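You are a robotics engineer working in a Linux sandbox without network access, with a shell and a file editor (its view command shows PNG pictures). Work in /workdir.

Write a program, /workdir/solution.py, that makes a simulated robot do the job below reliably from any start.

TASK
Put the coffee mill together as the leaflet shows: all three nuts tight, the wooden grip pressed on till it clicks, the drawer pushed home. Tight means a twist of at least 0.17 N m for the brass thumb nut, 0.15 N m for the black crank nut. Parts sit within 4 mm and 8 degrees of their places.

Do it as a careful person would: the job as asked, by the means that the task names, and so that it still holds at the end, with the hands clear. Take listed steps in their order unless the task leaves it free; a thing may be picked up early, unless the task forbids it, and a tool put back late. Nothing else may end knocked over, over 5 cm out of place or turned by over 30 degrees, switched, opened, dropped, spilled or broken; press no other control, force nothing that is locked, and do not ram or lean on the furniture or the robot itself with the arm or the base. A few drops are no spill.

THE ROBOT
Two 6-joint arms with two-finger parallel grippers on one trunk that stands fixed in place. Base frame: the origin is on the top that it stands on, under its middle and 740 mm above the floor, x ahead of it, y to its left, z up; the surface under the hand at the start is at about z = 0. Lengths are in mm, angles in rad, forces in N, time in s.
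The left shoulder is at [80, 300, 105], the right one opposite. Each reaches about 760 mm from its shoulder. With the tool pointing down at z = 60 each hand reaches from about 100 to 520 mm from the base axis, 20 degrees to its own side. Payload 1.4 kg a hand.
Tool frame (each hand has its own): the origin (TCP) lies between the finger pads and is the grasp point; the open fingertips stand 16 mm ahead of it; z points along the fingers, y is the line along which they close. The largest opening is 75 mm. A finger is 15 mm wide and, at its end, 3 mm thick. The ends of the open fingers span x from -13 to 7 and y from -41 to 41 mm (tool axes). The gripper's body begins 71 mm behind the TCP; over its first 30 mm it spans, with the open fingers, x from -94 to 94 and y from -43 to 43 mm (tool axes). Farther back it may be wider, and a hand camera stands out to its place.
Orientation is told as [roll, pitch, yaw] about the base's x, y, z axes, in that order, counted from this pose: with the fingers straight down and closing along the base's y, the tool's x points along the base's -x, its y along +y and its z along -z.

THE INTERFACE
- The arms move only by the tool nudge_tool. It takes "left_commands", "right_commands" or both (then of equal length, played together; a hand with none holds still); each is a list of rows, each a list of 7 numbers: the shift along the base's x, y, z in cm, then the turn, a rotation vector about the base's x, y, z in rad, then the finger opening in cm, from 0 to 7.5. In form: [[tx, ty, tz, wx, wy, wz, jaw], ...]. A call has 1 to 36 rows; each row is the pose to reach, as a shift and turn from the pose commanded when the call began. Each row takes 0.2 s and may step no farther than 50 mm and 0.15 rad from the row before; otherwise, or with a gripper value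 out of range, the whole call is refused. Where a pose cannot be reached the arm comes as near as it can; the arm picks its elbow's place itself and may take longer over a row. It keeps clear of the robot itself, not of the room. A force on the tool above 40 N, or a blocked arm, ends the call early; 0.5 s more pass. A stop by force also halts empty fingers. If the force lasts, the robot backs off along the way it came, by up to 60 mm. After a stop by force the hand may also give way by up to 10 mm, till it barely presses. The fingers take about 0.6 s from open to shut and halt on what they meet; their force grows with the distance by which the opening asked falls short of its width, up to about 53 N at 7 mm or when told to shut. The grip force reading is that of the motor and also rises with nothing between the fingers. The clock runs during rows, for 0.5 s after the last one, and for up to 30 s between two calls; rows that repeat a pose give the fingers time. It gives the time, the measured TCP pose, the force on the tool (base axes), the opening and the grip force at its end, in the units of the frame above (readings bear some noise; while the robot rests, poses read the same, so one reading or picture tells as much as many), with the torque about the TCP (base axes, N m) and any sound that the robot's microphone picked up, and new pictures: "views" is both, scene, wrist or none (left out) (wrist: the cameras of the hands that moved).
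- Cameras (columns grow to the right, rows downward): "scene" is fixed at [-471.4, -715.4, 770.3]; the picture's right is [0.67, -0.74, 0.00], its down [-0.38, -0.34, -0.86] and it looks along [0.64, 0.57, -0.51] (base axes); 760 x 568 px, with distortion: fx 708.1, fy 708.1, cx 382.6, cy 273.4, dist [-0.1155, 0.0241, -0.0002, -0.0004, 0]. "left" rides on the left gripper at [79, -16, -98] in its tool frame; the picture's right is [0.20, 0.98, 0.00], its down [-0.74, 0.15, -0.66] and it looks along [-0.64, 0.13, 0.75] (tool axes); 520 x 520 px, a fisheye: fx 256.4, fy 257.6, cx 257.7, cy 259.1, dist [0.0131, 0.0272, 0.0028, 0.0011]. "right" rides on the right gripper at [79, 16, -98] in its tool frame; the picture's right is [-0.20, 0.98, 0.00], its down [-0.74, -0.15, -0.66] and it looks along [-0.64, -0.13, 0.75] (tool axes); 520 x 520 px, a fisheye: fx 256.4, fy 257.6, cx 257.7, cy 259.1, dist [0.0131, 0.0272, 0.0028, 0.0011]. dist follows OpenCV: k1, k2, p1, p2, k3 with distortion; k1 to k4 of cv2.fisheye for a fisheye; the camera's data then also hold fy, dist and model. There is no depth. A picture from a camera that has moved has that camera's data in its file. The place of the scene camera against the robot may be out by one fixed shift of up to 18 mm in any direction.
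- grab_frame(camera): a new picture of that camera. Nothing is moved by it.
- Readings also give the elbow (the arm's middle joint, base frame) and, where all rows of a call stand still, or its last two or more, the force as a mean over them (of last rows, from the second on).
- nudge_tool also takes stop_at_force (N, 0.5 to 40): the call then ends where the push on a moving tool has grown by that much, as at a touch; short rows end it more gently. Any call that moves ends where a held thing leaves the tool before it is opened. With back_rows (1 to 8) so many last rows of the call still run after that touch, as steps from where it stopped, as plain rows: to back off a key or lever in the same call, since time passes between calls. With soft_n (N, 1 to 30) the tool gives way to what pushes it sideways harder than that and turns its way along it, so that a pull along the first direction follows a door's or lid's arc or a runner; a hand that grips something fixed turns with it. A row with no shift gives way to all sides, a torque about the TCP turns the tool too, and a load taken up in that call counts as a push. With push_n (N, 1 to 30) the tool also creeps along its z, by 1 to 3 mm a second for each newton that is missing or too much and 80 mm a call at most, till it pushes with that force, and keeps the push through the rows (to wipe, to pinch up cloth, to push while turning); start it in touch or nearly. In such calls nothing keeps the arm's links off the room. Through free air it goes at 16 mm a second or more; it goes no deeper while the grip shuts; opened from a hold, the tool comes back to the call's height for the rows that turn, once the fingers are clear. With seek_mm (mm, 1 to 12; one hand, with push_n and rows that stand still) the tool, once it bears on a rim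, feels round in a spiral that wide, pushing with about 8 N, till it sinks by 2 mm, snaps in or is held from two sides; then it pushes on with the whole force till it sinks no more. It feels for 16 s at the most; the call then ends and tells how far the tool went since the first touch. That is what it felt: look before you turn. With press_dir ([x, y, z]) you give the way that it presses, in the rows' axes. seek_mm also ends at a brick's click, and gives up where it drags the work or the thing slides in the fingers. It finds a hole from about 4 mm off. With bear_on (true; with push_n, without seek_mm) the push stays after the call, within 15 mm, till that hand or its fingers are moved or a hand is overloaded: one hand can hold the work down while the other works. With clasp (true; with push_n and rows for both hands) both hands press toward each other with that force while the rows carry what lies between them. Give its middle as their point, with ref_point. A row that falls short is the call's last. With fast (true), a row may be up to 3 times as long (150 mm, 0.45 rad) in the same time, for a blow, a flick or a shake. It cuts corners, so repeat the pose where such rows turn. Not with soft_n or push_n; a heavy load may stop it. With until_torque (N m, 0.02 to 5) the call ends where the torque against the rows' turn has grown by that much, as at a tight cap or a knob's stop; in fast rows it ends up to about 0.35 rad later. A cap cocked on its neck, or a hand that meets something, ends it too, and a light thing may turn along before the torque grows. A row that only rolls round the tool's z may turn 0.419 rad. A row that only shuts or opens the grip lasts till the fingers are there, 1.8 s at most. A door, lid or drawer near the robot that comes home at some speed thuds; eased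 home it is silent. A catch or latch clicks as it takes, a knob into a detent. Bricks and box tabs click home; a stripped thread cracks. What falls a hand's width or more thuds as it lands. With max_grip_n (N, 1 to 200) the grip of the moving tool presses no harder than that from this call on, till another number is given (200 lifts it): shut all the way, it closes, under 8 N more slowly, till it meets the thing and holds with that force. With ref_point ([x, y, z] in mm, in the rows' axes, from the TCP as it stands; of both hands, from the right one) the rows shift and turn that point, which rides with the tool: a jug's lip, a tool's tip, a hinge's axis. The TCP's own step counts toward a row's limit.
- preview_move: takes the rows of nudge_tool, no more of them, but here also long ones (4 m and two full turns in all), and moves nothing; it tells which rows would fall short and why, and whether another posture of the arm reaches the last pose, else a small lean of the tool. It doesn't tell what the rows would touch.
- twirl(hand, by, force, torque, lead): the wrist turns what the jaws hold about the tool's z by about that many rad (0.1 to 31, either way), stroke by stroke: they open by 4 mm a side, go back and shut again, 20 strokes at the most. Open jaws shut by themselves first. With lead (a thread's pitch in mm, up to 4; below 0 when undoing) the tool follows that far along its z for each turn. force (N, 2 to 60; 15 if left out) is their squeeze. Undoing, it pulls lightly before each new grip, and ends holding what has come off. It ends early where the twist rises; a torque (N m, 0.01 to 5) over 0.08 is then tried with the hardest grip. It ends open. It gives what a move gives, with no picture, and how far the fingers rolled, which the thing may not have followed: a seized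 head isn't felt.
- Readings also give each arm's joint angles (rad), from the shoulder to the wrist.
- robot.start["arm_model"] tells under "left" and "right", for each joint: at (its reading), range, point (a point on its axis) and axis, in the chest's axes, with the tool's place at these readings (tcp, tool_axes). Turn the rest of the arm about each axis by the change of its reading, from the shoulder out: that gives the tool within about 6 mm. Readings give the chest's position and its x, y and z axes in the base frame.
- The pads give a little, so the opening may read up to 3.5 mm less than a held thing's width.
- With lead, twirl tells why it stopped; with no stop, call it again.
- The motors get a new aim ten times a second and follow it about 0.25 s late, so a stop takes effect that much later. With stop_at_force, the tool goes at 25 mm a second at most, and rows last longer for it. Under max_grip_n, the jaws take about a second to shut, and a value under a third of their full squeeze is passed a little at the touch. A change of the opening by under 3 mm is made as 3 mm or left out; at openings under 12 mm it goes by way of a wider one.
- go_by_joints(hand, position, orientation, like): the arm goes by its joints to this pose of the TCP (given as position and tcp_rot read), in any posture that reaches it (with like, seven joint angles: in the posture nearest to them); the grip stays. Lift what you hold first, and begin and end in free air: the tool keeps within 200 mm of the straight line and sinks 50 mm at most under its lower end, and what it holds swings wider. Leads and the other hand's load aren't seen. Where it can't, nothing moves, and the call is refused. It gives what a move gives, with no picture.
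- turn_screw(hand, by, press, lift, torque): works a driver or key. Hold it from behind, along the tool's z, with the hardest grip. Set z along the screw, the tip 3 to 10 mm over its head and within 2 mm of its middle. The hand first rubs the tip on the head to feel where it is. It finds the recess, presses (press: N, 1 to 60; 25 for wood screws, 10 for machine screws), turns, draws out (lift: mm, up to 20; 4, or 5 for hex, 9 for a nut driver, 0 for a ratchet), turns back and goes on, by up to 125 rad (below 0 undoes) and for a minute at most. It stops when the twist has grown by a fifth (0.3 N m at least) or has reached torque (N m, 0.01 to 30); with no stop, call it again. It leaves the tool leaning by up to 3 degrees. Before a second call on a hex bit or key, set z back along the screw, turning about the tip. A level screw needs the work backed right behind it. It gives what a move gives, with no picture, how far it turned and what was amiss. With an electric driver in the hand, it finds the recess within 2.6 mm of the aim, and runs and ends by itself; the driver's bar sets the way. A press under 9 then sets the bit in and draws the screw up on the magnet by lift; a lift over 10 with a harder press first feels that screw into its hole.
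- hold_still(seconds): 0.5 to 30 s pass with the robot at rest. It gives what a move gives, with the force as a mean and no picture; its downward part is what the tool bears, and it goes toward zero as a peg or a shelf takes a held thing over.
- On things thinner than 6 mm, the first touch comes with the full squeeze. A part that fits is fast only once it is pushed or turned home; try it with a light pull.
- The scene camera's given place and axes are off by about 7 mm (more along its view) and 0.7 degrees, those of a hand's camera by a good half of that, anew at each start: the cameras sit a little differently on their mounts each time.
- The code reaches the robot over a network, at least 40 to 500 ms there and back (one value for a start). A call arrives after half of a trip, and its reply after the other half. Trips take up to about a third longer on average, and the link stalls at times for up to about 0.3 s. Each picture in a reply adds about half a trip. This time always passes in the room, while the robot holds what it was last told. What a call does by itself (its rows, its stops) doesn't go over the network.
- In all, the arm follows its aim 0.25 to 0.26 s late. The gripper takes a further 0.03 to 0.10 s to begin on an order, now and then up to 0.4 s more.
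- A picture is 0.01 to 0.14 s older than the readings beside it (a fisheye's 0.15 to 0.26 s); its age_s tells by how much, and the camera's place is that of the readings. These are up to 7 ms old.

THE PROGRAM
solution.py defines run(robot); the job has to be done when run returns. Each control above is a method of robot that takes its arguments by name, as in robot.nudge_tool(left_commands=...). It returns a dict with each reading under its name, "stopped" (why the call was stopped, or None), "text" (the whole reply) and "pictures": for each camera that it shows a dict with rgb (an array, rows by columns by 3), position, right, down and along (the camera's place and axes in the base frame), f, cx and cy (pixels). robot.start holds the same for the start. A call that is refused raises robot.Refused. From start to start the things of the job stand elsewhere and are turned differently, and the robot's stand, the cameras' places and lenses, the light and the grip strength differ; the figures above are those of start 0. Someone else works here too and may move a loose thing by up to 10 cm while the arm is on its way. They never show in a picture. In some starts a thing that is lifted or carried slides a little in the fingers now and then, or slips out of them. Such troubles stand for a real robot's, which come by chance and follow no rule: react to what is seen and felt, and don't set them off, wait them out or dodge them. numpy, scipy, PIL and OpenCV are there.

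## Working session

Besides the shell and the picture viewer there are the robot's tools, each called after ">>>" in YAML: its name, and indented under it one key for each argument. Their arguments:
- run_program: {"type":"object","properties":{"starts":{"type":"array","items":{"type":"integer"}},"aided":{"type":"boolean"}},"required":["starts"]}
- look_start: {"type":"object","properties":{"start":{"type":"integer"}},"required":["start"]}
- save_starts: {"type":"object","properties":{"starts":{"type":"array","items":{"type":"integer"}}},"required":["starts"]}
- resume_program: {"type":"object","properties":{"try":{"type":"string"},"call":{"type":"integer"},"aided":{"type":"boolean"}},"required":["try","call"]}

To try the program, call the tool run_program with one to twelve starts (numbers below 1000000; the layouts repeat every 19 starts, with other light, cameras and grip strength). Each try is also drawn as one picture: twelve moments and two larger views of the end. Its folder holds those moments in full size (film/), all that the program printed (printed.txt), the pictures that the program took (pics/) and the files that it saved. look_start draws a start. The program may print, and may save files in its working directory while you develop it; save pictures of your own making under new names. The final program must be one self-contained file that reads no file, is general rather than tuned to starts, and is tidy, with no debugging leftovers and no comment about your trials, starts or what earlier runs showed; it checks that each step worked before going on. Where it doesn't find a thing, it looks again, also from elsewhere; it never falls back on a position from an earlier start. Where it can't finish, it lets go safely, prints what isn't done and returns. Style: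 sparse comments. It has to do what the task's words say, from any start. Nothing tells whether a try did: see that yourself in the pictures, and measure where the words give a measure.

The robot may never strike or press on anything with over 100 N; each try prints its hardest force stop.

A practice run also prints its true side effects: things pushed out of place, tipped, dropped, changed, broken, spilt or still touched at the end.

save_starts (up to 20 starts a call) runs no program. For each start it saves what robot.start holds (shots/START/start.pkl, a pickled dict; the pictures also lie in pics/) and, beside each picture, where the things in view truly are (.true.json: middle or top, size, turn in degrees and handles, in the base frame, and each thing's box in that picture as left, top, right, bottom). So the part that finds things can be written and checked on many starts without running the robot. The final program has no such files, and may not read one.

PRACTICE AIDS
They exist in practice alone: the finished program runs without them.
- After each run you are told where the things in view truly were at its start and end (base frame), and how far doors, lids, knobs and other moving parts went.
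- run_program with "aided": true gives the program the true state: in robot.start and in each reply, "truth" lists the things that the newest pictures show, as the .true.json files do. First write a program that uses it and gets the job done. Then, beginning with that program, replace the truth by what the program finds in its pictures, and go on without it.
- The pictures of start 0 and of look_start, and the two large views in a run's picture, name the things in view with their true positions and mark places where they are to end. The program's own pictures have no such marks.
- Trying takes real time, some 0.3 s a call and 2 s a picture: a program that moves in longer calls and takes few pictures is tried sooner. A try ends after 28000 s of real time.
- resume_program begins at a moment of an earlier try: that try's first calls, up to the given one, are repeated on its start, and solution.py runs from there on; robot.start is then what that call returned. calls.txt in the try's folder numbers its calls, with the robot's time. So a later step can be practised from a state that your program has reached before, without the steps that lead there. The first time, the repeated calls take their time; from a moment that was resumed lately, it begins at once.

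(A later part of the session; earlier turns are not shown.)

```bash
cd /workdir/dev; cat job.py dev.py
```

```text
PITCH = 1.0
MILL_GYRATION = 60.0
LET_GO_EARLY = ('washer', 'grip', 'drawer')
SEATED = vec(0.7, 0.7, 4, 0.05, 0.05, 0.05)
ASIDE = [np.zeros(3)] * 2 + [rz(2.4 * k)[:, 0] * (1 + 0.13 * k) for k in range(8)]
DRAWER_ASIDE = [(0, 0.8), (0, -0.6), (0, 2), (1.6, 0.5), (-1.6, 0.5), (0, -2), (3, 0), (-3, 0)]


class Job(Handler):
    watched = False

    def park(self, arm):
        self.watched = False
        super().park(arm)

    def seat(self, name):
        T = pose(p=UP * SEATS[kind(name)].height)
        if name == 'grip':
            return self.world.things['crank'] @ shifted(T, (CRANK_ARM, 0, 0))
        if name == 'drawer':
            T = shifted(T, (0, -59.7, 0))
        if name == 'hopper':
            T = T @ pose(rz(np.pi / 4))
        if kind(name) == 'nut':
            T = shifted(T, STUDS[int(name[3]) - 1])
        return self.world.things['body'] @ T

    def axes(self, name):
        """Two directions across a part's way onto its seat, and the one in which its height is counted."""
        return self.world.things['body'][:3, :3] @ rx(np.pi / 2) if name == 'drawer' else np.eye(3)

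    def play(self, name):
        return {name: np.kron(np.eye(2), self.axes(name)) * SEATED}

    def height(self, arm):
        return (arm.part[:3, 3] - self.seat(arm.held)[:3, 3]) @ self.axes(arm.held)[:, 2]

    def has_way(self, name, way):
        others = Obstacles(self.scene(name, 'body')[1:])
        return all(others.clearance(carry(shifted(self.seat(name), way * share), load_balls(name))) > 0 for share in (0.5, 0.75, 1))

    def planner(self, name, turns=(0,), extra=lambda arm, T, grasp, obstacles: 0):
        """A function that plans the carry of a part from a start to its seat."""
        sort, (_, gates, short) = kind(name), SEATS[kind(name)]
        lowest, out = short * (name in LET_GO_EARLY), self.axes(name)[:, 2]

        def plan(start):
            obstacles = Obstacles(self.scene(name))
            goals = [shifted(self.seat(name) @ pose(rz(turn)), out * lowest) for turn in turns]
            if name == 'drawer' and not self.has_way(name, out * (gates[0] + 12)):
                return None

            def cost(arm, T, grasp):
                place = place_cost(arm, T, grasp.width, obstacles, out * (gates[0] + 14 - lowest))
                return place and total([place, extra(arm, T, grasp, obstacles)])

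            return plan_carry(self.arms, sort, start, grasps(sort), lambda g: [T for goal in goals for T in spun(sort, goal, g.pose)],
                              cost, obstacles)

        return plan

    def bring(self, name, **choice):
        """Fetches a part to just above its seat. Returns the arm, and the hand's pose for each height above it."""
        _, gates, short = SEATS[kind(name)]
        lowest, out = short * (name in LET_GO_EARLY), self.axes(name)[:, 2]
        plan = self.fetch(name, self.planner(name, **choice))
        arm, spin = plan.arm, pose(rz(heading_of(inv(self.seat(name)) @ plan.place @ inv(plan.grasp.pose))))

        def aim(height):
            return shifted(self.seat(name) @ spin @ arm.grasp, out * height)

        self.go_to_mill(arm, shifted(aim(gates[0] + 14), 25 * UP * (name == 'drawer')))
        self.watched = self.watch(arm, [arm.tool, aim(gates[0] / 2), aim(lowest)], self.seat(name)[:3, 3] + min(gates[0], 25) * UP)
        return arm, aim

    def measure(self, arm, slip=0.3):
        """Where the held part is, counted from its seat."""
        self.observe(arm, False, slip)
        if self.watched:
            self.cross_check(arm)
        off = (arm.part[:3, 3] - self.seat(arm.held)[:3, 3]) @ self.axes(arm.held)
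        #D note('   at', off, np.degrees(tilt_of(arm.part)), arm.get('contact_force'), [t[:4] for t in truth(self, TRUE[kind(arm.held)]) if t[0][2] > 60 or arm.held == 'drawer'])
        return off

    def line_up(self, arm, aim, height, aside):
        """Comes down to a height above the seat, correcting sideways by what the pictures show."""
        for above in (5, 3.5, 2.2, 1, 0):
            arm.line(shifted(aim(height + above), aside), 4, look=True)
            if np.hypot(*(self.measure(arm) - aside)[:2]) < 0.7:
                break

    def lower(self, arm, height):
        arm.slide(shifted(arm.tool, (height - self.height(arm)) * UP), 2, look=True, push=TOUCH, stop_at_force=13)
        return self.measure(arm, 0.8)

    def insert(self, arm, aim, gates, end):
        """Lowers the held part through its gates, trying again a little to the side where it is held up."""
        for gate in gates:
            for aside in ASIDE:
                self.line_up(arm, aim, gate + 1.5, aside)
                off = self.lower(arm, max(gate - 3.5, end - 0.7))
                if gate == gates[-1] and end + 1.5 < off[2] < gate - 1.3:
                    off = self.lower(arm, end - 1)
                if off[2] < (min(end + 2.2, gate - 1.3) if gate == gates[-1] else gate - 1.5) and np.hypot(*off[:2]) < 3:
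                    break
                #D note('   HELD UP')
                arm.line(shifted(arm.tool, (gate + 9 - off[2]) * UP), 4, look=True)
                self.observe(arm, False, search=True)
            else:
                raise Trouble(f'the {LABELS[kind(arm.held)]} does not go down')

    def mark(self, name, T, height=0.0):
        """Notes that a part sits at a height above its seat, turned like T."""
        seat = self.seat(name)
        self.world.mark_fitted(name, shifted(seat @ pose(rz(heading_of(inv(seat) @ T))), self.axes(name)[:, 2] * height))

    def let_go(self, arm, height=0.0):
        name, T = arm.held, arm.part
        arm.release(4)
        self.leave(arm, name, T, height)

    def leave(self, arm, name, T, height=0.0):
        """Lifts the open hand off a part, and checks that the part sits at that height."""
        self.mark(name, T, height)
        arm.line(shifted(arm.tool, UP * 30), 7, look=True)
        if not self.sits(name, height, self.observe(arm, False, **self.play(name))):
            raise Trouble(f'the {LABELS[kind(name)]} does not sit in its place')

    def sits(self, name, height, sight):
        """Whether the sight, or else one from another side, shows a part at its place. If not, it counts as loose."""
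        world, views, near = self.world, [], self.nearest(self.seat(name)[:3, 3])
        for arm in (near, self.other(near), None):
            T = world.things[name]
            off = change(self.seat(name), T)[:3] @ self.axes(name) - height * UP
            #D note('check', name, sight.score[name], off, np.degrees(tilt_of(T)), [t[:4] for t in truth(self, TRUE[kind(name)]) if t[0][2] > 60 or name == 'drawer'])
            self.mark(name, T, height)
            if (sight.score[name] or 0) > 0.28 and np.hypot(*off[:2]) < 3 and abs(off[2]) < 3.3 and tilt_of(T) < 0.12:
                return True
            views.append(sight.view)
            sight = arm and self.look_at(arm, middle(name, T), views, **self.play(name))
        del world.fitted[name]
        return False

    def put_on(self, name):
        arm, aim = self.bring(name)
        self.insert(arm, aim, SEATS[name].gates, SEATS[name].short + 3 * (name == 'washer'))
        self.let_go(arm)

    def start_nut(self, name):
        """Sets a nut on its thread and gives it a first turn."""
        _, gates, short = SEATS[kind(name)]

        def stroke(arm, T, grasp, obstacles):
            angle = abs(grasp.tilt) <= 50 and span(arm, shifted(T, short * UP), self.seat(name)[:3, 3], grasp.width, obstacles, -2.4)
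            return 5 / angle if angle > 0.95 else None

        arm, aim = self.bring(name, extra=stroke)
        self.insert(arm, aim, gates, short)
        self.use(arm)
        centre = self.seat(name)[:3, 3]
        angle = span(arm, aim(short), centre, arm.gap, self.obstacles(arm), -2.4)
        arm.swing(centre, -angle, 0.5, push=-2 * UP, until_torque=0.2)
        #D note('   first stroke', angle, arm.reply['stopped'], arm.part[:3, 3] - centre, arm.get('contact_force'))
        self.let_go(arm, short)

    def tighten(self, name, torque, plan):
        """Screws a nut down stroke by stroke, till two firm strokes in a row have met the torque."""
        arm, width, stroke, world = plan.arm, plan.grasp.width, plan.cost, self.world
        hold = inv(self.seat(name)) @ plan.place
        arm.jaw = opened(width)
        self.go_to_mill(arm, shifted(plan.place, 35 * UP), **{name: SEATED})
        height = np.clip(world.things[name][2, 3] - self.seat(name)[2, 3], 0, 7)
        arm.line(shifted(self.seat(name) @ hold, (height + 10) * UP), look=True)
        self.observe(arm, False, **{name: SEATED * 0.5})
        centre, start, firm, met = self.seat(name)[:3, 3], self.seat(name) @ hold, False, 0
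        #D note('tighten', name, arm.side, stroke, plan.grasp.tilt, height)
        arm.line(shifted(start, height * UP), 4)
        for _ in range(int(56 / stroke) + 8):
            arm.settle(shifted(start, height * UP), 2.0, 1)
            arm.set_jaw(0, 60 if firm else 15)
            if abs(arm.gap - width) > 4:
                raise Trouble(f'the fingers missed the {LABELS[kind(name)]}')
            if firm:
                stop = arm.swing(centre, -min(stroke, 1.1), step=0.028, until_torque=torque)
            else:
                stop = arm.swing(centre, -stroke, stroke / 2 / np.pi * PITCH + 0.6, until_torque=0.14)
            angle = wrap(heading_of(start @ inv(arm.tool)) - stroke / 2) + stroke / 2
            #D note('   turn', _, firm, stop and stop[:60], angle, (arm.tool @ inv(plan.grasp.pose))[:3, 3] - centre, arm.get('contact_force'), arm.get('torque')[2], arm.gap)
            arm.set_jaw(opened(width))
            met = met + 1 if firm and stop and 'torque' in stop else 0
            if met == 2:
                return self.leave(arm, name, self.seat(name))
            #D if stop: arm.snap(); note('   true', [t[:4] for t in truth(self, TRUE[kind(name)]) + truth(self, 'mill crank') if t[0][2] > 60])
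            firm, height = bool(stop), max(height - angle / 2 / np.pi * PITCH, 0)
            arm.trace([turned(shifted(start, height * UP), -a, centre) for a in np.linspace(angle, 0, int(abs(angle) / 0.11) + 2)[1:]])
        raise Trouble(f'the {LABELS[kind(name)]} does not come tight')

    def screw_on_nut(self, name):
        if name not in self.world.fitted:
            self.start_nut(name)
        plan = plan_strokes(self.arms, 'nut', self.seat(name), Obstacles(self.scene(name)))
        if plan.cost < 0.5:
            raise Trouble('no hand can turn the thumb nut')
        self.use(plan.arm)
        self.tighten(name, 0.3, plan)

    def far_side(self):
        """The heading from the spindle toward the shoulder that is farther from it."""
        centre = self.seat('crank')[:3, 3]
        x, y, _ = shoulder(self.other(self.nearest(centre)).side) - centre
        return np.arctan2(y, x + 130)

    def put_on_crank(self):
        """Rests the crank on the spindle's square, and turns it till it drops on."""
        _, gates, short = SEATS['crank']
        centre, quarter = self.seat('crank')[:3, 3], 1.75

        def swing(arm, T, grasp, obstacles):
            if span(arm, shifted(T, 3 * UP), centre, grasp.width, obstacles, -quarter) == quarter:
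                return 3 * wrap(heading_of(T @ inv(grasp.pose)) - quarter - self.far_side()) ** 2

        arm, aim = self.bring('crank', turns=np.arange(24) * np.pi / 12, extra=swing)
        self.insert(arm, aim, gates, short)
        self.use(arm).swing(self.seat('crank')[:3, 3], -quarter, step=0.05, push_n=4, press_dir=[0, 0, -1])
        #D note('   swung', self.height(arm))
        arm.play([vec(0, 0, 1.5, 0, 0, 0)])
        if self.lower(arm, -1)[2] > 3:
            raise Trouble("the crank does not drop onto the spindle's square")
        self.let_go(arm)

    def find_crank(self):
        """Looks which way the crank points."""
        world, centre, views = self.world, self.seat('crank')[:3, 3], []
        near = self.nearest(centre)
        for arm in (near, self.other(near), near):
            views.append(self.look_at(arm, centre + 10 * UP, views, far=200).view)
            world.turn_crank(0)
            crank = world.things['crank']
            guesses = [turned(crank, angle, centre) for angle in np.arange(0, 2 * np.pi, 0.1)]
            merit, T = best_guess(views[-1], 'crank', guesses, [0.7, 0.7, 0.7, 0.04, 0.04, 0.06])
            if merit > 1.2:
                return world.turn_crank(heading_of(T @ inv(crank)))
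        raise Trouble('the crank was not seen on the spindle')

    def fork(self, arm, crank, obstacles):
        """The best pose for open fingers on both sides of the crank's end."""
        def cost(option):
            T, price = option
            return total([price, *(strain(arm, backed(T, by), [30], obstacles, 1.5) for by in (0, 45))])

        frames = [(hand_frame(np.pi + yaw, tilt), 3 * yaw ** 2 + 3 * (tilt - 1.2) ** 2)
                  for yaw in (0, -0.3, 0.3, -0.55, 0.55) for tilt in (0.7, 0.95, 1.2, 1.45)]
        _, best = cheapest([(backed(crank @ pose(R, (CRANK_ARM, 0, 11)), 2), price) for R, price in frames], cost)
        return best and best[0]

    def plan_cap(self):
        plans = []
        for arm in self.arms:
            T = self.fork(arm, self.world.things['crank'], Obstacles(self.scene()))
            if T is not None:
                obstacles = Obstacles(self.scene('cap') + arm.bulk(arm.solve(T), 30))
                plans.append((plan_strokes([self.other(arm)], 'cap', self.seat('cap'), obstacles), arm, T))
        return max((p for p in plans if p[0].cost > 1.3), key=lambda p: p[0].cost, default=None)

    def screw_on_cap(self):
        world = self.world
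        if 'cap' not in world.fitted:
            self.start_nut('cap')
        self.find_crank()
        found = self.plan_cap()
        if found is None:
            self.turn_crank(self.far_side())
            found = self.plan_cap()
        if found is None:
            raise Trouble('no hand can hold the crank while the other turns its nut')
        plan, helper, T = found
        fork = inv(world.things['crank']) @ T
        self.use(helper).jaw = 56
        self.go_to_mill(helper, backed(T, 45))
        helper.line(backed(world.things['crank'] @ fork, 25), look=True)
        self.observe(helper, False)
        helper.line(world.things['crank'] @ fork, 4)
        helper.set_jaw(0, 10)
        #D note('fork', helper.gap)
        if helper.gap < 4:
            raise Trouble("the fingers missed the crank's end")
        helper.set_jaw(helper.gap + 4)
        self.tighten('cap', 0.28, plan)
        self.park(plan.arm)
        helper.set_jaw(44)
        helper.line(backed(helper.tool, 45))

    def turn_crank(self, heading):
        """Takes the crank by its end and turns it, in as many goes as it takes."""
        world = self.world
        for _ in range(6):
            crank, centre = world.things['crank'], self.seat('crank')[:3, 3]
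            angle = wrap(heading - heading_of(crank))
< truncated lines 299-370 >
...nd slides it half way in."""
        _, (gate,), short = SEATS['drawer']
        arm, aim = self.bring('drawer')

        def at(out, aside, up):
            return shifted(aim(out), self.axes('drawer') @ vec(aside, up, 0))

        for aside, up in DRAWER_ASIDE:
            for out, hover in ((9, 6), (6, 3), (4.5, 1.5), (3.5, 0.8), (3, 0.4), (2.5, 0)):
                arm.line(at(gate + out, aside, up + hover), 4, look=True)
                self.measure(arm)
                back = apply(inv(self.seat('drawer')) @ arm.part, (0, gate, 0))
                #D note('   back', back)
                if hover < 2 and abs(back[0] - aside) < 0.7:
                    break
            for out in (gate - 11, gate - 27, short):
                arm.slide(at(out, aside * (out > gate - 12), up), 3, look=True, push=TOUCH, stop_at_force=13)
                if self.measure(arm, 0.6)[2] > out + 8:
                    #D note('   HELD UP')
                    break
            if self.height(arm) < short + 14:
                self.mark('drawer', arm.part, self.height(arm))
                arm.release(4)
                return arm.line(shifted(arm.tool, UP * 35), 7)
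            arm.line(shifted(arm.tool, self.axes('drawer')[:, 2] * (gate + 6 - self.height(arm))), 4)
        raise Trouble('the drawer does not go into its opening')

    def find_drawer(self):
        """Looks how far the drawer stands out of the mill. If it is not seen there, it counts as loose."""
        world, views, mill = self.world, [], self.world.things['body']
        point = apply(mill, (0, -80, 35))
        near = self.nearest(point)
        world.fitted.pop('drawer', None)
        for arm in (near, self.other(near), near):
            views.append(self.look_at(arm, point, views, lambda eye: 12 * abs(facing(mill, eye) - 0.45)).view)
            seat, out = self.seat('drawer'), self.axes('drawer')[:, 2]
            merit, T = best_guess(views[-1], 'drawer', [shifted(seat, out * far) for far in range(0, 80, 4)], [1.5, 1.5, 1.5, 0.04, 0.04, 0.02])
            #D note('   drawer', merit, change(seat, T)[:3] @ self.axes('drawer'), [t[:4] for t in truth(self, 'drawer') + truth(self, 'body')]); show(views[-1], {'body': world.things['body'], 'drawer': T}, 'find')
            if merit > 1.5:
                far = max(change(seat, T)[:3] @ out, 0)
                self.mark('drawer', T, far)
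                return far
        raise Trouble('the drawer was not seen in the mill')

    def plan_push(self, points, out, far, obstacles, pushed):
        """The best hand, and its pose with the fingertips on one of the points of an upright face at the end of a push."""
        balls, pushed = hand_balls(0) - [2.5, 0, 12, 0], Obstacles(placed(pushed, pose(p=-2 * out)))

        def touching(R, point):
            P = balls[:, :3] @ R.T
            depth = (balls[:, 3] - P @ out)[P[:, 2] < 26 + balls[:, 3] / 2].max()
            return pose(R, point - R @ vec(2.5, 0, 12) + out * depth)

        def cost(option):
            arm, T = option
            if margin(arm.solve(T)) > 0 and pushed.clearance(carry(T, hand_balls(0))) > 0:
                stages = ((0, 0), (far / 2, 0), (far + 14, 0), (far + 14, 35))
                return total([2 + 2 * T[:3, 2] @ out, *(strain(arm, shifted(T, out * by + UP * up), [0], obstacles, 3) for by, up in stages)])

        frames = [rz(np.arctan2(out[1], out[0]) + yaw) @ ry(-tilt) @ rx(lean) @ DOWN for yaw in np.arange(24) * np.pi / 12
                  for tilt in (0, 0.3, 0.5, 0.7, 0.9) for lean in np.linspace(-0.6, 0.6, 7)]
        poses = [touching(R, point) for R in frames for point in points if R[:, 2] @ out < 0.1]
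        return cheapest([(arm, T) for arm in self.arms for T in poses], cost)[1]

    def push(self, arm, T, out, far, forces):
        """Comes down in front of something that stands far out, and pushes it till the hand is at T. Returns what is left."""
        #D note('push', arm.side, np.degrees(np.arccos(-T[2, 2])), T[:3, 2] @ out, far)
        self.use(arm).jaw = 0
        self.go_to_mill(arm, shifted(T, (far + 14) * out + 35 * UP))
        arm.line(shifted(T, (far + 14) * out), 7)
        for force in forces:
            arm.slide(T, 3, push=-force * out, stop_at_force=force + 13)
            left = np.clip(change(T, arm.tool)[:3] @ out, 0, far)
            #D note('   pushed', force, change(T, arm.tool), arm.get('contact_force'), arm.sounds[-1], arm.reply['stopped'])
            if left < 2:
                break
        arm.line(shifted(arm.tool, 12 * out), 5)
        arm.line(shifted(arm.tool, 35 * UP))
        return left

    def push_drawer(self, far, force):
        """Pushes the drawer in with shut fingertips beside its knob, part of the way first if no hand has room for more."""
        out = self.axes('drawer')[:, 2]
        for left in (0, far / 2):
            goal = shifted(self.seat('drawer'), left * out)
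            best = self.plan_push(apply(goal, [(x, -6, 23) for x in (-25, 25)]), out, far - left, Obstacles(self.scene('drawer')),
                                  placed(BULK['drawer'] + [block(-13, 13, -27, -7, 9, 35)], goal))
            if best:
                return self.mark('drawer', goal, left + self.push(*best, out, far - left, [force]))
        raise Trouble("no hand can reach the drawer's front")

    def make_room(self):
        """Pushes the mill a little way, or round a little, if the drawer has no way into it where it stands."""
        world, mill = self.world, self.world.things['body']

        def works(T):
            world.put_mill(T)
            found = Obstacles(world.fixed()[1:]).clearance(carry(T, load_balls('body'))) > 2 and self.planner('drawer')(None)
            world.put_mill(mill)
            return found

        for far in (12, 20, 28, 38):
            for face in (mill @ pose(rz(k * np.pi / 2)) for k in range(4)):
                for aside in (0, -42, 42)[int(face[:3, 1] @ mill[:3, 1] > 0.5):]:
                    share = far / (MILL_GYRATION ** 2 + aside ** 2)
                    T = moved(mill, np.r_[face[:3, 1] * share * MILL_GYRATION ** 2, 0, 0, share * aside])
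                    goal, (off, angle) = T @ inv(mill) @ face, apart(T, world.home)
                    if off < 42 and angle < 0.42 and works(moved(mill, 0.8 * change(mill, T))):
                        best = self.plan_push([apply(goal, (aside, -57.2, 32))], -goal[:3, 1], far, Obstacles(self.scene('body')),
                                              placed(BULK['body'], T))
                        if best:
                            #D note('make room', far, aside, change(mill, T))
                            left = self.push(*best, -goal[:3, 1], far, range(6, 22, 2))
                            world.put_mill(moved(mill, change(mill, T) * (1 - left / far)))
                            return self.locate_mill(0.45)
        raise Trouble('the drawer has no room in front of the mill')

    def close_drawer(self):
        if 'drawer' not in self.world.fitted:
            for _ in range(3):
                if self.planner('drawer')(None):
                    break
                self.make_room()
            self.start_drawer()
            #D checkpoint(self, 'drawerin')
        far = self.find_drawer()
        for force in (3.5, 4.5, 5.5, 6.5):
            self.push_drawer(far, force)
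            far = self.find_drawer()
            if far < 1.5:
                return
        raise Trouble('the drawer does not go home')

    def back_off(self, arm):
        """Takes the hand, and what it holds, straight out of where it was working."""
        if arm.held:
            far, axes = SEATS[kind(arm.held)].gates[0] + 14 - self.height(arm), self.axes(arm.held)
            if 0 < far < 125 and np.hypot(*(change(self.seat(arm.held), arm.part)[:3] @ axes)[:2]) < 15:
                arm.slide(shifted(arm.tool, far * axes[:, 2]), 5, stop_at_force=20)
        elif arm.jaw < 1:
            arm.release(7)
        obstacles = self.obstacles(arm)
        if arm.clearance(arm.q, obstacles) < 12:
            ways = [arm.solve(shifted(backed(arm.tool, back), up * UP)) for back, up in ((0, 35), (20, 20), (35, 0), (0, 15))]
            ways = [q for q in ways if margin(q) > 0]
            if ways:
                arm.slide(arm.real(max(ways, key=lambda q: min(arm.clearance(q, obstacles), 12))), 6, stop_at_force=20)

    def withdraw(self):
        """Leaves both hands empty and out of the way."""
        for arm in self.arms:
            self.back_off(arm)
            for name, T in arm.lost.items():
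                self.world.things[name] = shifted(T, -T[2, 3] * UP)
            arm.lost.clear()
        for arm in self.arms:
            if arm.held:
                self.lay_aside(arm)
        for arm in self.arms:
            self.park(arm)

    def attempt(self, *steps, tries=6):
        """Runs a step, starting it afresh after a trouble. Returns the last trouble if it never works."""
        for again in range(tries):
            try:
                if again:
                    self.withdraw()
                    if self.world:
                        self.locate_mill()
                return steps[0](*steps[1:]) and None
            except Exception as error:
                trouble = error
                #D note('TROUBLE', error if isinstance(error, Trouble) else traceback.format_exc()); checkpoint(self, 'trouble'); _troubles.append('%d %s' % (_calls[0], str(error)[:60]))
        return trouble


def run(robot):
    job = Job(robot)
    #D job = resumed(job)
    steps = [('finding the parts', job.survey),
             *((LABELS[name], job.put_on, name) for name in ('ring', 'spindle', 'hopper')),
             ('first thumb nut', job.screw_on_nut, 'nut1'), ('second thumb nut', job.screw_on_nut, 'nut2'),
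             *((LABELS[name], job.put_on, name) for name in ('bush', 'cover')),
             ('crank', job.put_on_crank), ('washer', job.put_on, 'washer'), ('crank nut', job.screw_on_cap),
             ('wooden grip', job.press_on_grip), ('pointing the crank', job.point_crank), ('drawer', job.close_drawer)]
    for k, (_, *step) in enumerate(steps):
        #D if k < getattr(job, 'step', 0): continue
        #D job.step = k; note('=====', k, _); checkpoint(job, 'step%d' % k)
        trouble = job.attempt(*step)
        if trouble:
            print(f'Stopped because {trouble}. Not done:', ', '.join(step[0] for step in steps[k:]))
            break
    try:
        job.withdraw()
    except Trouble as trouble:
        print('The hands could not be cleared away:', trouble)
import pickle, base64, time, traceback, zlib
np.set_printoptions(precision=2, suppress=True, linewidth=200)
_calls = [0]; _shown = [0]; _log = open('log.txt', 'w'); _truth = {}
def _fmt(a):
    if isinstance(a, list): return '[' + ' '.join(map(_fmt, a)) + ']'
    if isinstance(a, (float, np.floating)): return '%.2f' % a
    if isinstance(a, tuple): return '(' + ' '.join(map(_fmt, a)) + ')'
    if isinstance(a, np.ndarray) and a.shape == (6,) and a.dtype == float and np.abs(a[3:]).max() < 3.2: return '%s%s' % (a[:3], np.degrees(a[3:]).round(1))
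    return str(a)
def note(*a):
    print('[%d]' % _calls[0], *map(_fmt, a), file=_log, flush=True)
_USUAL = {'stopped', 'pictures', 'truth', 'text', 'clock', 'chest position', 'chest axes'} | {a + '_' + b for a in ('left', 'right') for b in ('position', 'tcp_rot', 'contact_force', 'torque', 'finger_gap', 'gripper_force', 'joint angles', 'elbow')}
class Spy:
    def __init__(s, robot): s.robot, s.start, s.Refused = robot, robot.start, robot.Refused; s.f = open('trace.txt', 'w')
    def __getattr__(s, name):
        def call(**kw):
            _calls[0] += 1
            r = getattr(s.robot, name)(**kw)
            side = kw.get('hand') or ('left' if 'left_commands' in kw else 'right')
            rows = kw.get(side + '_commands')
            print(_calls[0], name, side, rows and (len(rows), np.round(rows[-1], 2).tolist()), {k: v for k, v in kw.items() if 'commands' not in k},
                  *(r.get(side + '_' + k) for k in ('position', 'contact_force', 'torque', 'finger_gap')), r.get('stopped'),
                  {k: v for k, v in r.items() if k not in _USUAL and 'mean' not in k and 'joints allow' not in k}, file=s.f, flush=True)
            s.last = r
            return r
        return call
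def show(view, things, tag, centre=None, half=None, size=480):
    Ts = [(SHAPES[kind(n)], inv(view.C) @ T) for n, T in things.items()]
    name = list(things)[-1]
    if centre is None: centre, half = middle(name, things[name]), SHAPES[kind(name)].radius + 22
    c = view.pixels(centre); k = -size / 2 / (half * view.lens.f[0] / np.linalg.norm(centre - view.C[:3, 3]))
    A = np.array([[k, 0, size / 2 - k * c[0]], [0, k, size / 2 - k * c[1]]])
    im = cv2.warpAffine(view.rgb[..., ::-1].astype(np.uint8), A, (size, size), flags=cv2.INTER_CUBIC)
    for s, T in Ts:
        l = view.outline(s, T, Ts)
        for (u, v), kd in zip(l.uv @ A[:, :2].T + A[:, 2], l.kind):
            if 0 <= u < size - 1 and 0 <= v < size - 1: im[int(v):int(v) + 2, int(u):int(u) + 2] = (255, 0, 255) if kd == 2 else (255, 255, 0)
    cv2.imwrite('o%04d_%s_%s.png' % (_calls[0], tag, name), im)
    pickle.dump((view.arm.side, view.q, view.gap, view.C, view.arm.mount, things, view.arm.held), open('o%04d_%s.pkl' % (_calls[0], tag), 'wb'))
def _strip(d, *no): return {k: v for k, v in d.items() if k not in no}
def checkpoint(job, tag):
    state = (_calls[0], _strip(vars(job), 'robot', 'readings', 'arms', 'world'), [_strip(vars(a), 'robot', 'readings') for a in job.arms], job.world and vars(job.world), _strip(job.readings, 'pictures'))
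    open('state_%04d_%s.pkl' % (_calls[0], tag), 'wb').write(pickle.dumps(state)); note('---- checkpoint', tag); pickle.dump(_moves, open('moves.pkl', 'wb'))
_job = []; _troubles = []; _moves = []
def resumed(job):
    _job.append(job)
    job.robot = Spy(job.robot)
    for a in job.arms: a.robot = job.robot
    if STATE:
        _calls[0], own, arms, world, _ = pickle.loads(zlib.decompress(base64.b64decode(STATE)))
        vars(job).update(own); job.world = World(world['boards']); vars(job.world).update(world)
        for a, d in zip(job.arms, arms): vars(a).update(_strip(d, 'palm', 'reply'))
    return job
_run = run
def run(robot):
    try: _run(robot); print(_calls[0], 'calls;', _troubles); checkpoint(_job[0], 'end')
    except Exception:
        note(traceback.format_exc()); checkpoint(_job[0], 'crash'); print(''.join(traceback.format_exc().splitlines(True)[-6:]))
def truth(job, word):
    return [(t['centre'], t['foot_top_z'], t['yaw'], t['tilt'], {k: v for k, v in t.items() if k not in ('name', 'centre', 'foot_top_z', 'yaw', 'tilt', 'size', 'box')}) for t in job.robot.last.get('truth', []) if word in t['name']]

TRUE = dict(ring='ring burr', spindle='burr spindle', hopper='copper hopper', nut='thumb', bush='bush', cover='cover', crank='mill crank', washer='washer', cap='black crank', grip='grip', drawer='drawer')
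```

```bash
cd /workdir/dev; cat view.py parts.py
```

```text
class View:
    """A picture with its lens, its camera pose and its colour gradients."""

    def __init__(self, pic, C=None):
        self.lens = Lens(pic)
        self.C = camera_pose(pic) if C is None else C
        self.rgb = np.asarray(pic['rgb'])[..., :3].astype(np.float32)
        smooth = cv2.GaussianBlur(self.rgb, (0, 0), 0.8)
        self.gx = cv2.Sobel(smooth, -1, 1, 0, scale=0.125)
        self.gy = cv2.Sobel(smooth, -1, 0, 1, scale=0.125)
        self.level = cv2.GaussianBlur(smooth.mean(2), (0, 0), 1.5) + 25
        h, w = self.level.shape
        y, x = np.mgrid[:h, :w]
        self.valid = (x > 2) & (y > 2) & (x < w - 3) & (y < h - 3)
        if self.lens.fisheye:
            self.valid &= np.hypot(x - w / 2, y - h / 2) < 0.555 * w
        self.depth = np.where(self.valid, 1e4, 0).astype(np.float32)
        self.depth[372:] = 0
        self.log = np.log(smooth + 4)
        self.screens, self.materials = [], None

    def on_plane(self, uv, z):
        rays = self.lens.rays(uv) @ self.C[:3, :3].T
        return self.C[:3, 3] + rays * (z - self.C[2, 3]) / np.minimum(rays[..., 2:], -1e-3)

    def balance(self, table):
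        """Sets the colours against that of the table top, which it measures if enough of it is in view."""
        uv = np.argwhere(self.valid[::5, ::5])[:, ::-1] * 5
        x, y, _ = self.on_plane(uv, 0).T
        colour = self.log[uv[:, 1], uv[:, 0]][(np.abs(x - 290) < 290) & (np.abs(y) < 600)]
        green = colour[(colour[:, 1] - colour[:, 0] > 0.09) & (colour[:, 1] > 3.9)]
        if len(green) > 250:
            table = np.median(green[green[:, 1] > np.percentile(green[:, 1], 30)], 0)
        r, g, b = (self.log - np.float32(table)).transpose(2, 0, 1)
        self.colour = np.dstack([r - g, b - g, g])
        return table

    def mask_hand(self, mount, gap):
        """Notes for each pixel how far the camera sees before its own hand is in the way."""
        top, bottom = 180, 366
        y, x = np.mgrid[top:bottom:2, :self.depth.shape[1]:2]
        rays = self.lens.rays(np.stack([x, y], -1) + 0.5) @ mount[:3, :3].T
        near = np.full(x.shape, 1e4, np.float32)
        for sign in (1, -1):
            eye, ray = mount[:3, 3] * [1, sign, 1] - [0, gap / 2, 0], rays * [1, sign, 1]
            for part in FINGER.solids:
                slope = ray @ part.planes[:, :3].T + 1e-9
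                t = (0.6 - part.planes[:, 3] - part.planes[:, :3] @ eye) / slope
                enter, leave = np.where(slope < 0, t, 0).max(-1), np.where(slope > 0, t, 1e4).min(-1)
                near = np.where(enter < leave, np.minimum(near, enter + 3), near)
        near = cv2.erode(np.kron(near, np.ones((2, 2))).astype(np.float32), np.ones((3, 3), np.uint8))
        self.depth[top:bottom] = np.minimum(self.depth[top:bottom], near[:, :self.depth.shape[1]])
        self.depth[bottom:] = 0
        self.valid = self.depth > 1e3

    def sees(self, uv, far=1e3):
        h, w = self.depth.shape
        row, col = np.clip(uv[..., 1] + 0.5, 0, h - 1).astype(int), np.clip(uv[..., 0] + 0.5, 0, w - 1).astype(int)
        return self.depth[row, col] > far

    def pixels(self, P):
        return self.lens.project(apply(inv(self.C), P))

    def outline(self, shape, T, others=(), px=3.0):
        """Visible edge samples of a shape whose pose in the camera's frame is T."""
        eye = inv(T)[:3, 3]
        step = px * np.linalg.norm(eye - shape.middle) / self.lens.f[0]
        P, D, kind, index = shape.edges(eye, step)
        Q = apply(T, P)
        uv = self.lens.project(Q)
        along = self.lens.project(Q + 0.1 * D @ T[:3, :3].T) - uv
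        size = np.linalg.norm(along, axis=1)
        far = np.linalg.norm(Q, axis=1)
        keep = self.sees(uv, far) & (Q[:, 2] > 5) & (size * far > 0.03 * self.lens.f[0])
        for other, U in [*others, *self.screens]:
            if other is not shape and keep.any():
                Ui = inv(U)
                keep[keep] = ~other.hides(apply(Ui, Q[keep]), Ui[:3, 3])
        along = along[keep] / size[keep, None]
        return Outline(P[keep], uv[keep], np.c_[-along[:, 1], along[:, 0]], kind[keep], far[keep], index[keep], step)

    def across(self, uv, normal):
        """Gradient across the edge, and how far it stands out as an edge of that direction (0 to 1)."""
        gx, gy = sample(self.gx, uv), sample(self.gy, uv)
        nx, ny = normal[..., :1], normal[..., 1:]
        g2, t2 = ((gx * nx + gy * ny) ** 2).sum(-1), ((gy * nx - gx * ny) ** 2).sum(-1)
        contrast = g2 / (0.055 * sample(self.level, uv)) ** 2
        return np.sqrt(g2), contrast / (1 + contrast) * (g2 / (g2 + t2 + 1e-6)) ** 3

    def peaks(self, line, reach):
        s = np.arange(-reach - 1.0, reach + 2)
        uv = line.uv[:, None] + line.normal[:, None] * s[:, None]
        g, quality = self.across(uv, line.normal[:, None])
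        a, b, c = g[:, :-2], g[:, 1:-1], g[:, 2:]
        top = (b > a) & (b >= c) & self.sees(uv[:, 1:-1], line.far[:, None])
        place = s[1:-1] + np.where(top, 0.5 * (a - c) / np.minimum(a - 2 * b + c, -1e-6), 0)
        return place, top * quality[:, 1:-1] * np.sqrt(b / (g.max(1, keepdims=True) + 1e-6))


Outline = namedtuple('Outline', 'points uv normal kind far index step')
Fit = namedtuple('Fit', 'x cov score seen')


def sample(image, uv):
    flat = np.ascontiguousarray(uv, np.float32).reshape(-1, 2)
    if not len(flat):
        return np.zeros(uv.shape[:-1] + image.shape[2:], np.float32)
    grid = np.resize(flat, (-(-len(flat) // 256), 256, 2))
    out = cv2.remap(image, grid, None, cv2.INTER_LINEAR, borderMode=cv2.BORDER_REPLICATE)
    return out.reshape((-1,) + image.shape[2:])[:len(flat)].reshape(uv.shape[:-1] + image.shape[2:])


def moved(T, x, about=None):
    """T shifted by x[:3] and turned by x[3:] about a point (outer axes)."""
    R, c = rot(x[3:6]), T[:3, 3] if about is None else about
    return pose(R @ T[:3, :3], R @ (T[:3, 3] - c) + c + x[:3])


def match(place, quality, shift, width):
    gap = place - shift[:, None]
    w = quality * np.exp(-0.5 * (gap / width) ** 2)
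    total = w.sum(1)
    return (w * place).sum(1) / (total + 1e-9), total / (total + 0.2), total


def fit(items, poses, prior, x=None, reaches=(7, 4, 2, 2)):
    """Edge fit of the (view, shape) items; poses(x) gives their poses in the cameras' frames."""
    prior = np.asarray(prior, float)
    info = np.diag(prior ** -2.0) if prior.ndim == 1 else np.linalg.inv(prior)
    n = len(info)
    x = np.zeros(n) if x is None else np.array(x, float)
    H, score, seen = info, np.zeros(len(items)), np.zeros(len(items), int)
    for reach in reaches:
        Ts, nudged = poses(x), [poses(x + 1e-4 * e) for e in np.eye(n)]
        J, found, owner, weight = [], [], [], []
        for k, (view, shape) in enumerate(items):
            others = [(s, T) for (v, s), T in zip(items, Ts) if v is view]
            line = view.outline(shape, Ts[k], others)
            dT = np.array([U[k][:3] for U in nudged])
            uv = view.lens.project(line.points @ dT[:, :, :3].transpose(0, 2, 1) + dT[:, None, :, 3])
            J.append(((uv - line.uv) * line.normal).sum(-1).T / 1e-4)
            found.append(view.peaks(line, reach))
            owner.append(np.full(len(line.uv), k))
            weight.append(np.where(line.kind == 2, 1.0, 0.4))
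        J, owner, weight = np.vstack(J), np.concatenate(owner), np.concatenate(weight)
        place, quality = (np.vstack(a) for a in zip(*found))
        dx = np.zeros(n)
        for width in np.geomspace(max(reach / 1.6, 1.0), max(reach / 4, 0.7), 8):
            target, w, _ = match(place, quality, J @ dx, width)
            w = w * weight / (2.5 * width ** 2)
            H = info + J.T @ (J * w[:, None])
            dx = np.linalg.solve(H, J.T @ (w * target) - info @ x)
        x = x + dx
        support = np.minimum(match(place, quality, J @ dx, 0.8)[2], 1)
        seen = np.bincount(owner, minlength=len(items))
        score = np.bincount(owner, support * weight, len(items)) / (np.bincount(owner, weight, len(items)) + 1e-6)
    return Fit(x, np.linalg.inv(H), score, seen)
def loft(*sections):
    corners = [[(x, y, z) for x in (far, near) for y in (inner, outer)] for z, far, near, inner, outer in sections]
    return Shape(*(Hull(a + b) for a, b in zip(corners, corners[1:])))


def stepped(bore, neck, step, radius, height):
    return Shape(Lathe([(bore, 0), (neck, 0), (neck, step), (radius, step), (radius, height), (bore, height)]))


FINGER = loft((13.5, -2.05, 7.87, -0.59, 2.27), (10.8, -7.0, 6.96, -0.43, 3.37), (-11.85, -29.2, 6.96, 0.89, 7.38),
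              (-54.1, -66.1, 6.96, 3.36, 24.9), (-62.0, -74.1, 6.96, 3.82, 24.9))
STUDS = [vec(47, 47, 0), vec(-47, -47, 0)]
TOP = 83.9
BOARD = 8.0

SHAPES = dict(
    board=Shape(box(-120, 120, -100, 100, 0, BOARD)),
    leaflet=Shape(Hull([(x, y + d, z) for x in (-210, 210) for y, z in ((-96.5, 0), (37, 265)) for d in (0, 3)]),
                  box(-210, 210, -95, 96.5, 0, 2)),
    dish=Shape(Lathe([(0, 0), (18, 0), (26, 20), (23.5, 20), (17, 4), (0, 4)]),
               Lathe([(17.5 * np.sin(a), 22 - 17.5 * np.cos(a)) for a in np.linspace(0, np.pi, 13)])),
    body=Shape(
        box(-66.7, 66.7, -66.7, 66.7, 0, 11.9), box(-57.2, -29.2, -57.2, 57.2, 11, 73.4),
        box(29.2, 57.2, -57.2, 57.2, 11, 73.4), box(-56, 56, -56.6, 56.6, 50.6, 73.4), box(-56, 56, 49, 56.6, 11, 72),
        box(-64.9, 64.9, -64.9, 64.9, 72.4, TOP), tube(23.1, 25.7, TOP, 87.6), tube(15.2, 15.25, TOP, TOP + 0.05),
        *(tube(0, 2.85, TOP - 1, 96, s) for s in STUDS)),
    ring=Shape(Lathe([(14.6, 0), (21.7, 0), (21.7, 16), (18.3, 16)])),
    spindle=Shape(
        Lathe([(0, 0), (3, 0), (3, 15), (13.5, 15), (13.5, 26.5), (5.4, 42.2), (4.9, 42.2), (4.9, 88.3), (0, 88.3)]),
        box(-3.25, 3.25, -3.25, 3.25, 87.3, 98.5), tube(0, 2.9, 97.5, 110.2)),
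    cup=Shape(tube(14.8, 17.9, BOARD, 33)),
    hopper=Shape(
        Lathe([(26.8, 0), (29.75, 0), (29.75, 16.8), (24.15, 21.7), (29.2, 34.8), (30.4, 52.1), (27.65, 52.1),
               (26.7, 34.8), (18.3, 21.7), (26.8, 15.8)]), tube(8.35, 11.8, 46, 50.1),
        *(s for g in (-1, 1) for s in (box(g * 28, g * 60.5, -8.8, 8.8, 0.6, 4.7), box(g * 11, g * 28.6, -2.8, 2.8, 46, 49.3),
                                       tube(3.6, 10.9, 0.6, 4.7, (g * 66.5, 0, 0))))),
    nut=stepped(3.1, 7.15, 7.1, 12.2, 18.5),
    bush=stepped(5.1, 7.95, 8.65, 11.95, 16.5),
    cover=Shape(Lathe([(12.8, 0), (30.4, 0), (30.4, 3.25), (17.7, 3.25), (17.7, 12.6), (12.8, 12.6)])),
    crank=Shape(
        box(-10, -3.25, -10, 10, 0, 12.2), box(3.25, 10, -10, 10, 0, 12.2), box(-10, 10, -10, -3.25, 0, 12.2),
        box(-10, 10, 3.25, 10, 0, 12.2), box(9, 81, -5.7, 5.7, 4.5, 9), tube(0, 8.9, 4.1, 11, (85.2, 0, 0)),
        tube(0, 3.95, 10, 28.2, (85.2, 0, 0))),
    washer=Shape(tube(4.2, 10.75, 0, 2.8)),
    cap=Shape(Lathe([(0, 12), (3.1, 12), (3.1, 0), (7.8, 0), (7.8, 10.8), (14, 10.8), (14, 19.9), (12.6, 21.6),
                     (9.3, 23.1), (0, 23.6)])),
    grip=Shape(Lathe([(0, 18), (4.4, 18), (4.4, 0), (8.75, 0), (9.6, 6.5), (13.2, 17), (14.4, 24.5), (13.6, 29.5),
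                      (11.3, 33), (7.5, 35.2), (0, 35.8)])),
    drawer=Shape(
        box(-27.7, -24.4, -1, 95.5, 0.5, 36.8), box(24.4, 27.7, -1, 95.5, 0.5, 36.8), box(-27.7, 27.7, 92.2, 95.5, 0.5, 36.8),
        box(-27.7, 27.7, -1, 2.5, 0.5, 36.8), box(-27.7, 27.7, -1, 95.5, 0.5, 3.8), box(-37.7, 37.7, -7.1, 0, 0, 45.75),
        Lathe([(0, 0), (3, 0), (3, 11.7), (8.75, 11.7), (8.75, 19.5), (0, 19.5)], (0, -7.1, 22.5), rx(np.pi / 2))))


def block(x0, x1, y0, y1, z0, z1):
    return pose(p=((x0 + x1) / 2, (y0 + y1) / 2, (z0 + z1) / 2)), vec(x1 - x0, y1 - y0, z1 - z0) / 2, -1


def post(radius, z0, z1, x=0, y=0, bore=None):
    wall = radius if bore is None else (radius - bore) / 2
    return pose(p=(x, y, (z0 + z1) / 2)), vec(wall, 1e3, (z1 - z0) / 2), radius - wall


BULK = dict(
    board=[block(-120, 120, -100, 100, 0, BOARD)],
    leaflet=[(pose(rx(-0.467), (0, -27, 132)), vec(212, 5, 150), -1), block(-210, 210, -97, 97, 0, 3)],
    dish=[post(27, 0, 21), post(18, 0, 40)],
    pegs=[post(5, 0, 20, -85, 55), block(45, 55, 47, 73, 0, 13), block(80, 90, -16, 16, 0, 16)],
    body=[block(-67.5, 67.5, -67.5, 67.5, 0, 12), block(-58, 58, -58, 58, 0, TOP), block(-65, 65, -65, 65, 72, TOP),
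          post(26, TOP, 88), *(post(3, TOP, 97, *s[:2]) for s in STUDS)],
    ring=[post(22, 0, 16)], spindle=[post(13.5, 0, 35), post(5, 0, 88), post(4, 0, 111)], cup=[post(18, 0, 33)],
    hopper=[post(30.5, 0, 49.5), post(30.5, 40, 52, bore=27.5), block(-77.5, 77.5, -10, 10, 0, 5)],
    nut=[post(7.5, 0, 8), post(12.5, 7, 19)], bush=[post(8, 0, 9), post(12, 8.5, 17)],
    cover=[post(30.5, 0, 3.5), post(18, 0, 13)],
    crank=[block(-10, 10, -10, 10, 0, 12), block(0, 85, -6, 6, 4, 9), post(9, 4, 11, 85), post(4, 4, 29, 85)],
    washer=[post(11, 0, 3)], cap=[post(8, 0, 11), post(14, 11, 24)], grip=[post(10, 0, 10), post(14.5, 10, 36)],
    drawer=[block(-28, -24, 0, 96, 0, 37), block(24, 28, 0, 96, 0, 37), block(-28, 28, 20, 96, 0, 37), block(-28, 28, 0, 96, 0, 4),
            block(-38, 38, -7, 0, 0, 46), block(-3, 3, -19, 0, 19, 25.5), block(-9, 9, -26.6, -18.8, 13, 31.3)])

# Each part's seat on the mill: its height, the heights above it at which the part must be lined up,
# and how far above it the part is let go.
Seat = namedtuple('Seat', 'height gates short')
SEATS = dict(
    ring=Seat(83.9, [4], 0), spindle=Seat(62, [38, 9], 0), hopper=Seat(83.5, [89, 44, 13], 0), nut=Seat(88.7, [8.3], 5.8),
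    bush=Seat(125.8, [47, 25, 9], 0), cover=Seat(135.6, [37, 6], 0), crank=Seat(150.3, [22], 10), washer=Seat(162.5, [10], 4.5),
    cap=Seat(165.2, [7.8], 5.2), grip=Seat(11, [17], 8), drawer=Seat(12, [93], 40))
CRANK_ARM = 85.2

LABELS = dict(ring='ring burr', spindle='spindle', hopper='hopper', nut='thumb nut', bush='bush', cover='cover', crank='crank',
              washer='washer', cap='crank nut', grip='wooden grip', drawer='drawer', body='mill', dish='dish')


def kind(name):
    return name.rstrip('12')


@lru_cache(None)
def load_balls(name):
    """Small balls along a carried thing's edges."""
    shape = SHAPES[name]
    P = np.vstack([shape.corners, shape.all_edges(vec(0, 0, 900), 6)[0]])
    P = P[np.unique(np.rint(P / (6 + shape.radius / 8)), axis=0, return_index=True)[1]]
    return np.c_[P, np.full(len(P), 1.5)]


def placed(bulk, T):
    return [(T @ U, half, round_) for U, half, round_ in bulk]


class Obstacles:
    """Blocks, posts and tubes, with the clearance that they leave to a set of balls."""

    def __init__(self, items):
        self.items = list(items)
        frames = np.array([inv(U) for U, _, _ in self.items])
        self.R, self.t = frames[:, :3, :3], frames[:, :3, 3]
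        self.half = np.array([h for _, h, _ in self.items])
        self.round = np.array([r for _, _, r in self.items])

    def distances(self, P, pick=slice(None)):
        L = np.abs(P @ self.R[pick].transpose(0, 2, 1) + self.t[pick, None])
        radius = self.round[pick]
        k = radius >= 0
        L[k, :, 0] = np.abs(np.hypot(L[k, :, 0], L[k, :, 1]) - radius[k, None])
        L -= self.half[pick, None]
        return np.linalg.norm(np.maximum(L, 0), axis=2) + np.minimum(L.max(2), 0)

    def clearance(self, balls, enough=40.0):
        low, high = balls[:, :3].min(0), balls[:, :3].max(0)
        reach = np.linalg.norm(high - low) / 2 + balls[:, 3].max() + enough
        near = self.distances(((low + high) / 2)[None])[:, 0] < reach
        return (self.distances(balls[:, :3], near) - balls[:, 3]).min(initial=enough)
```

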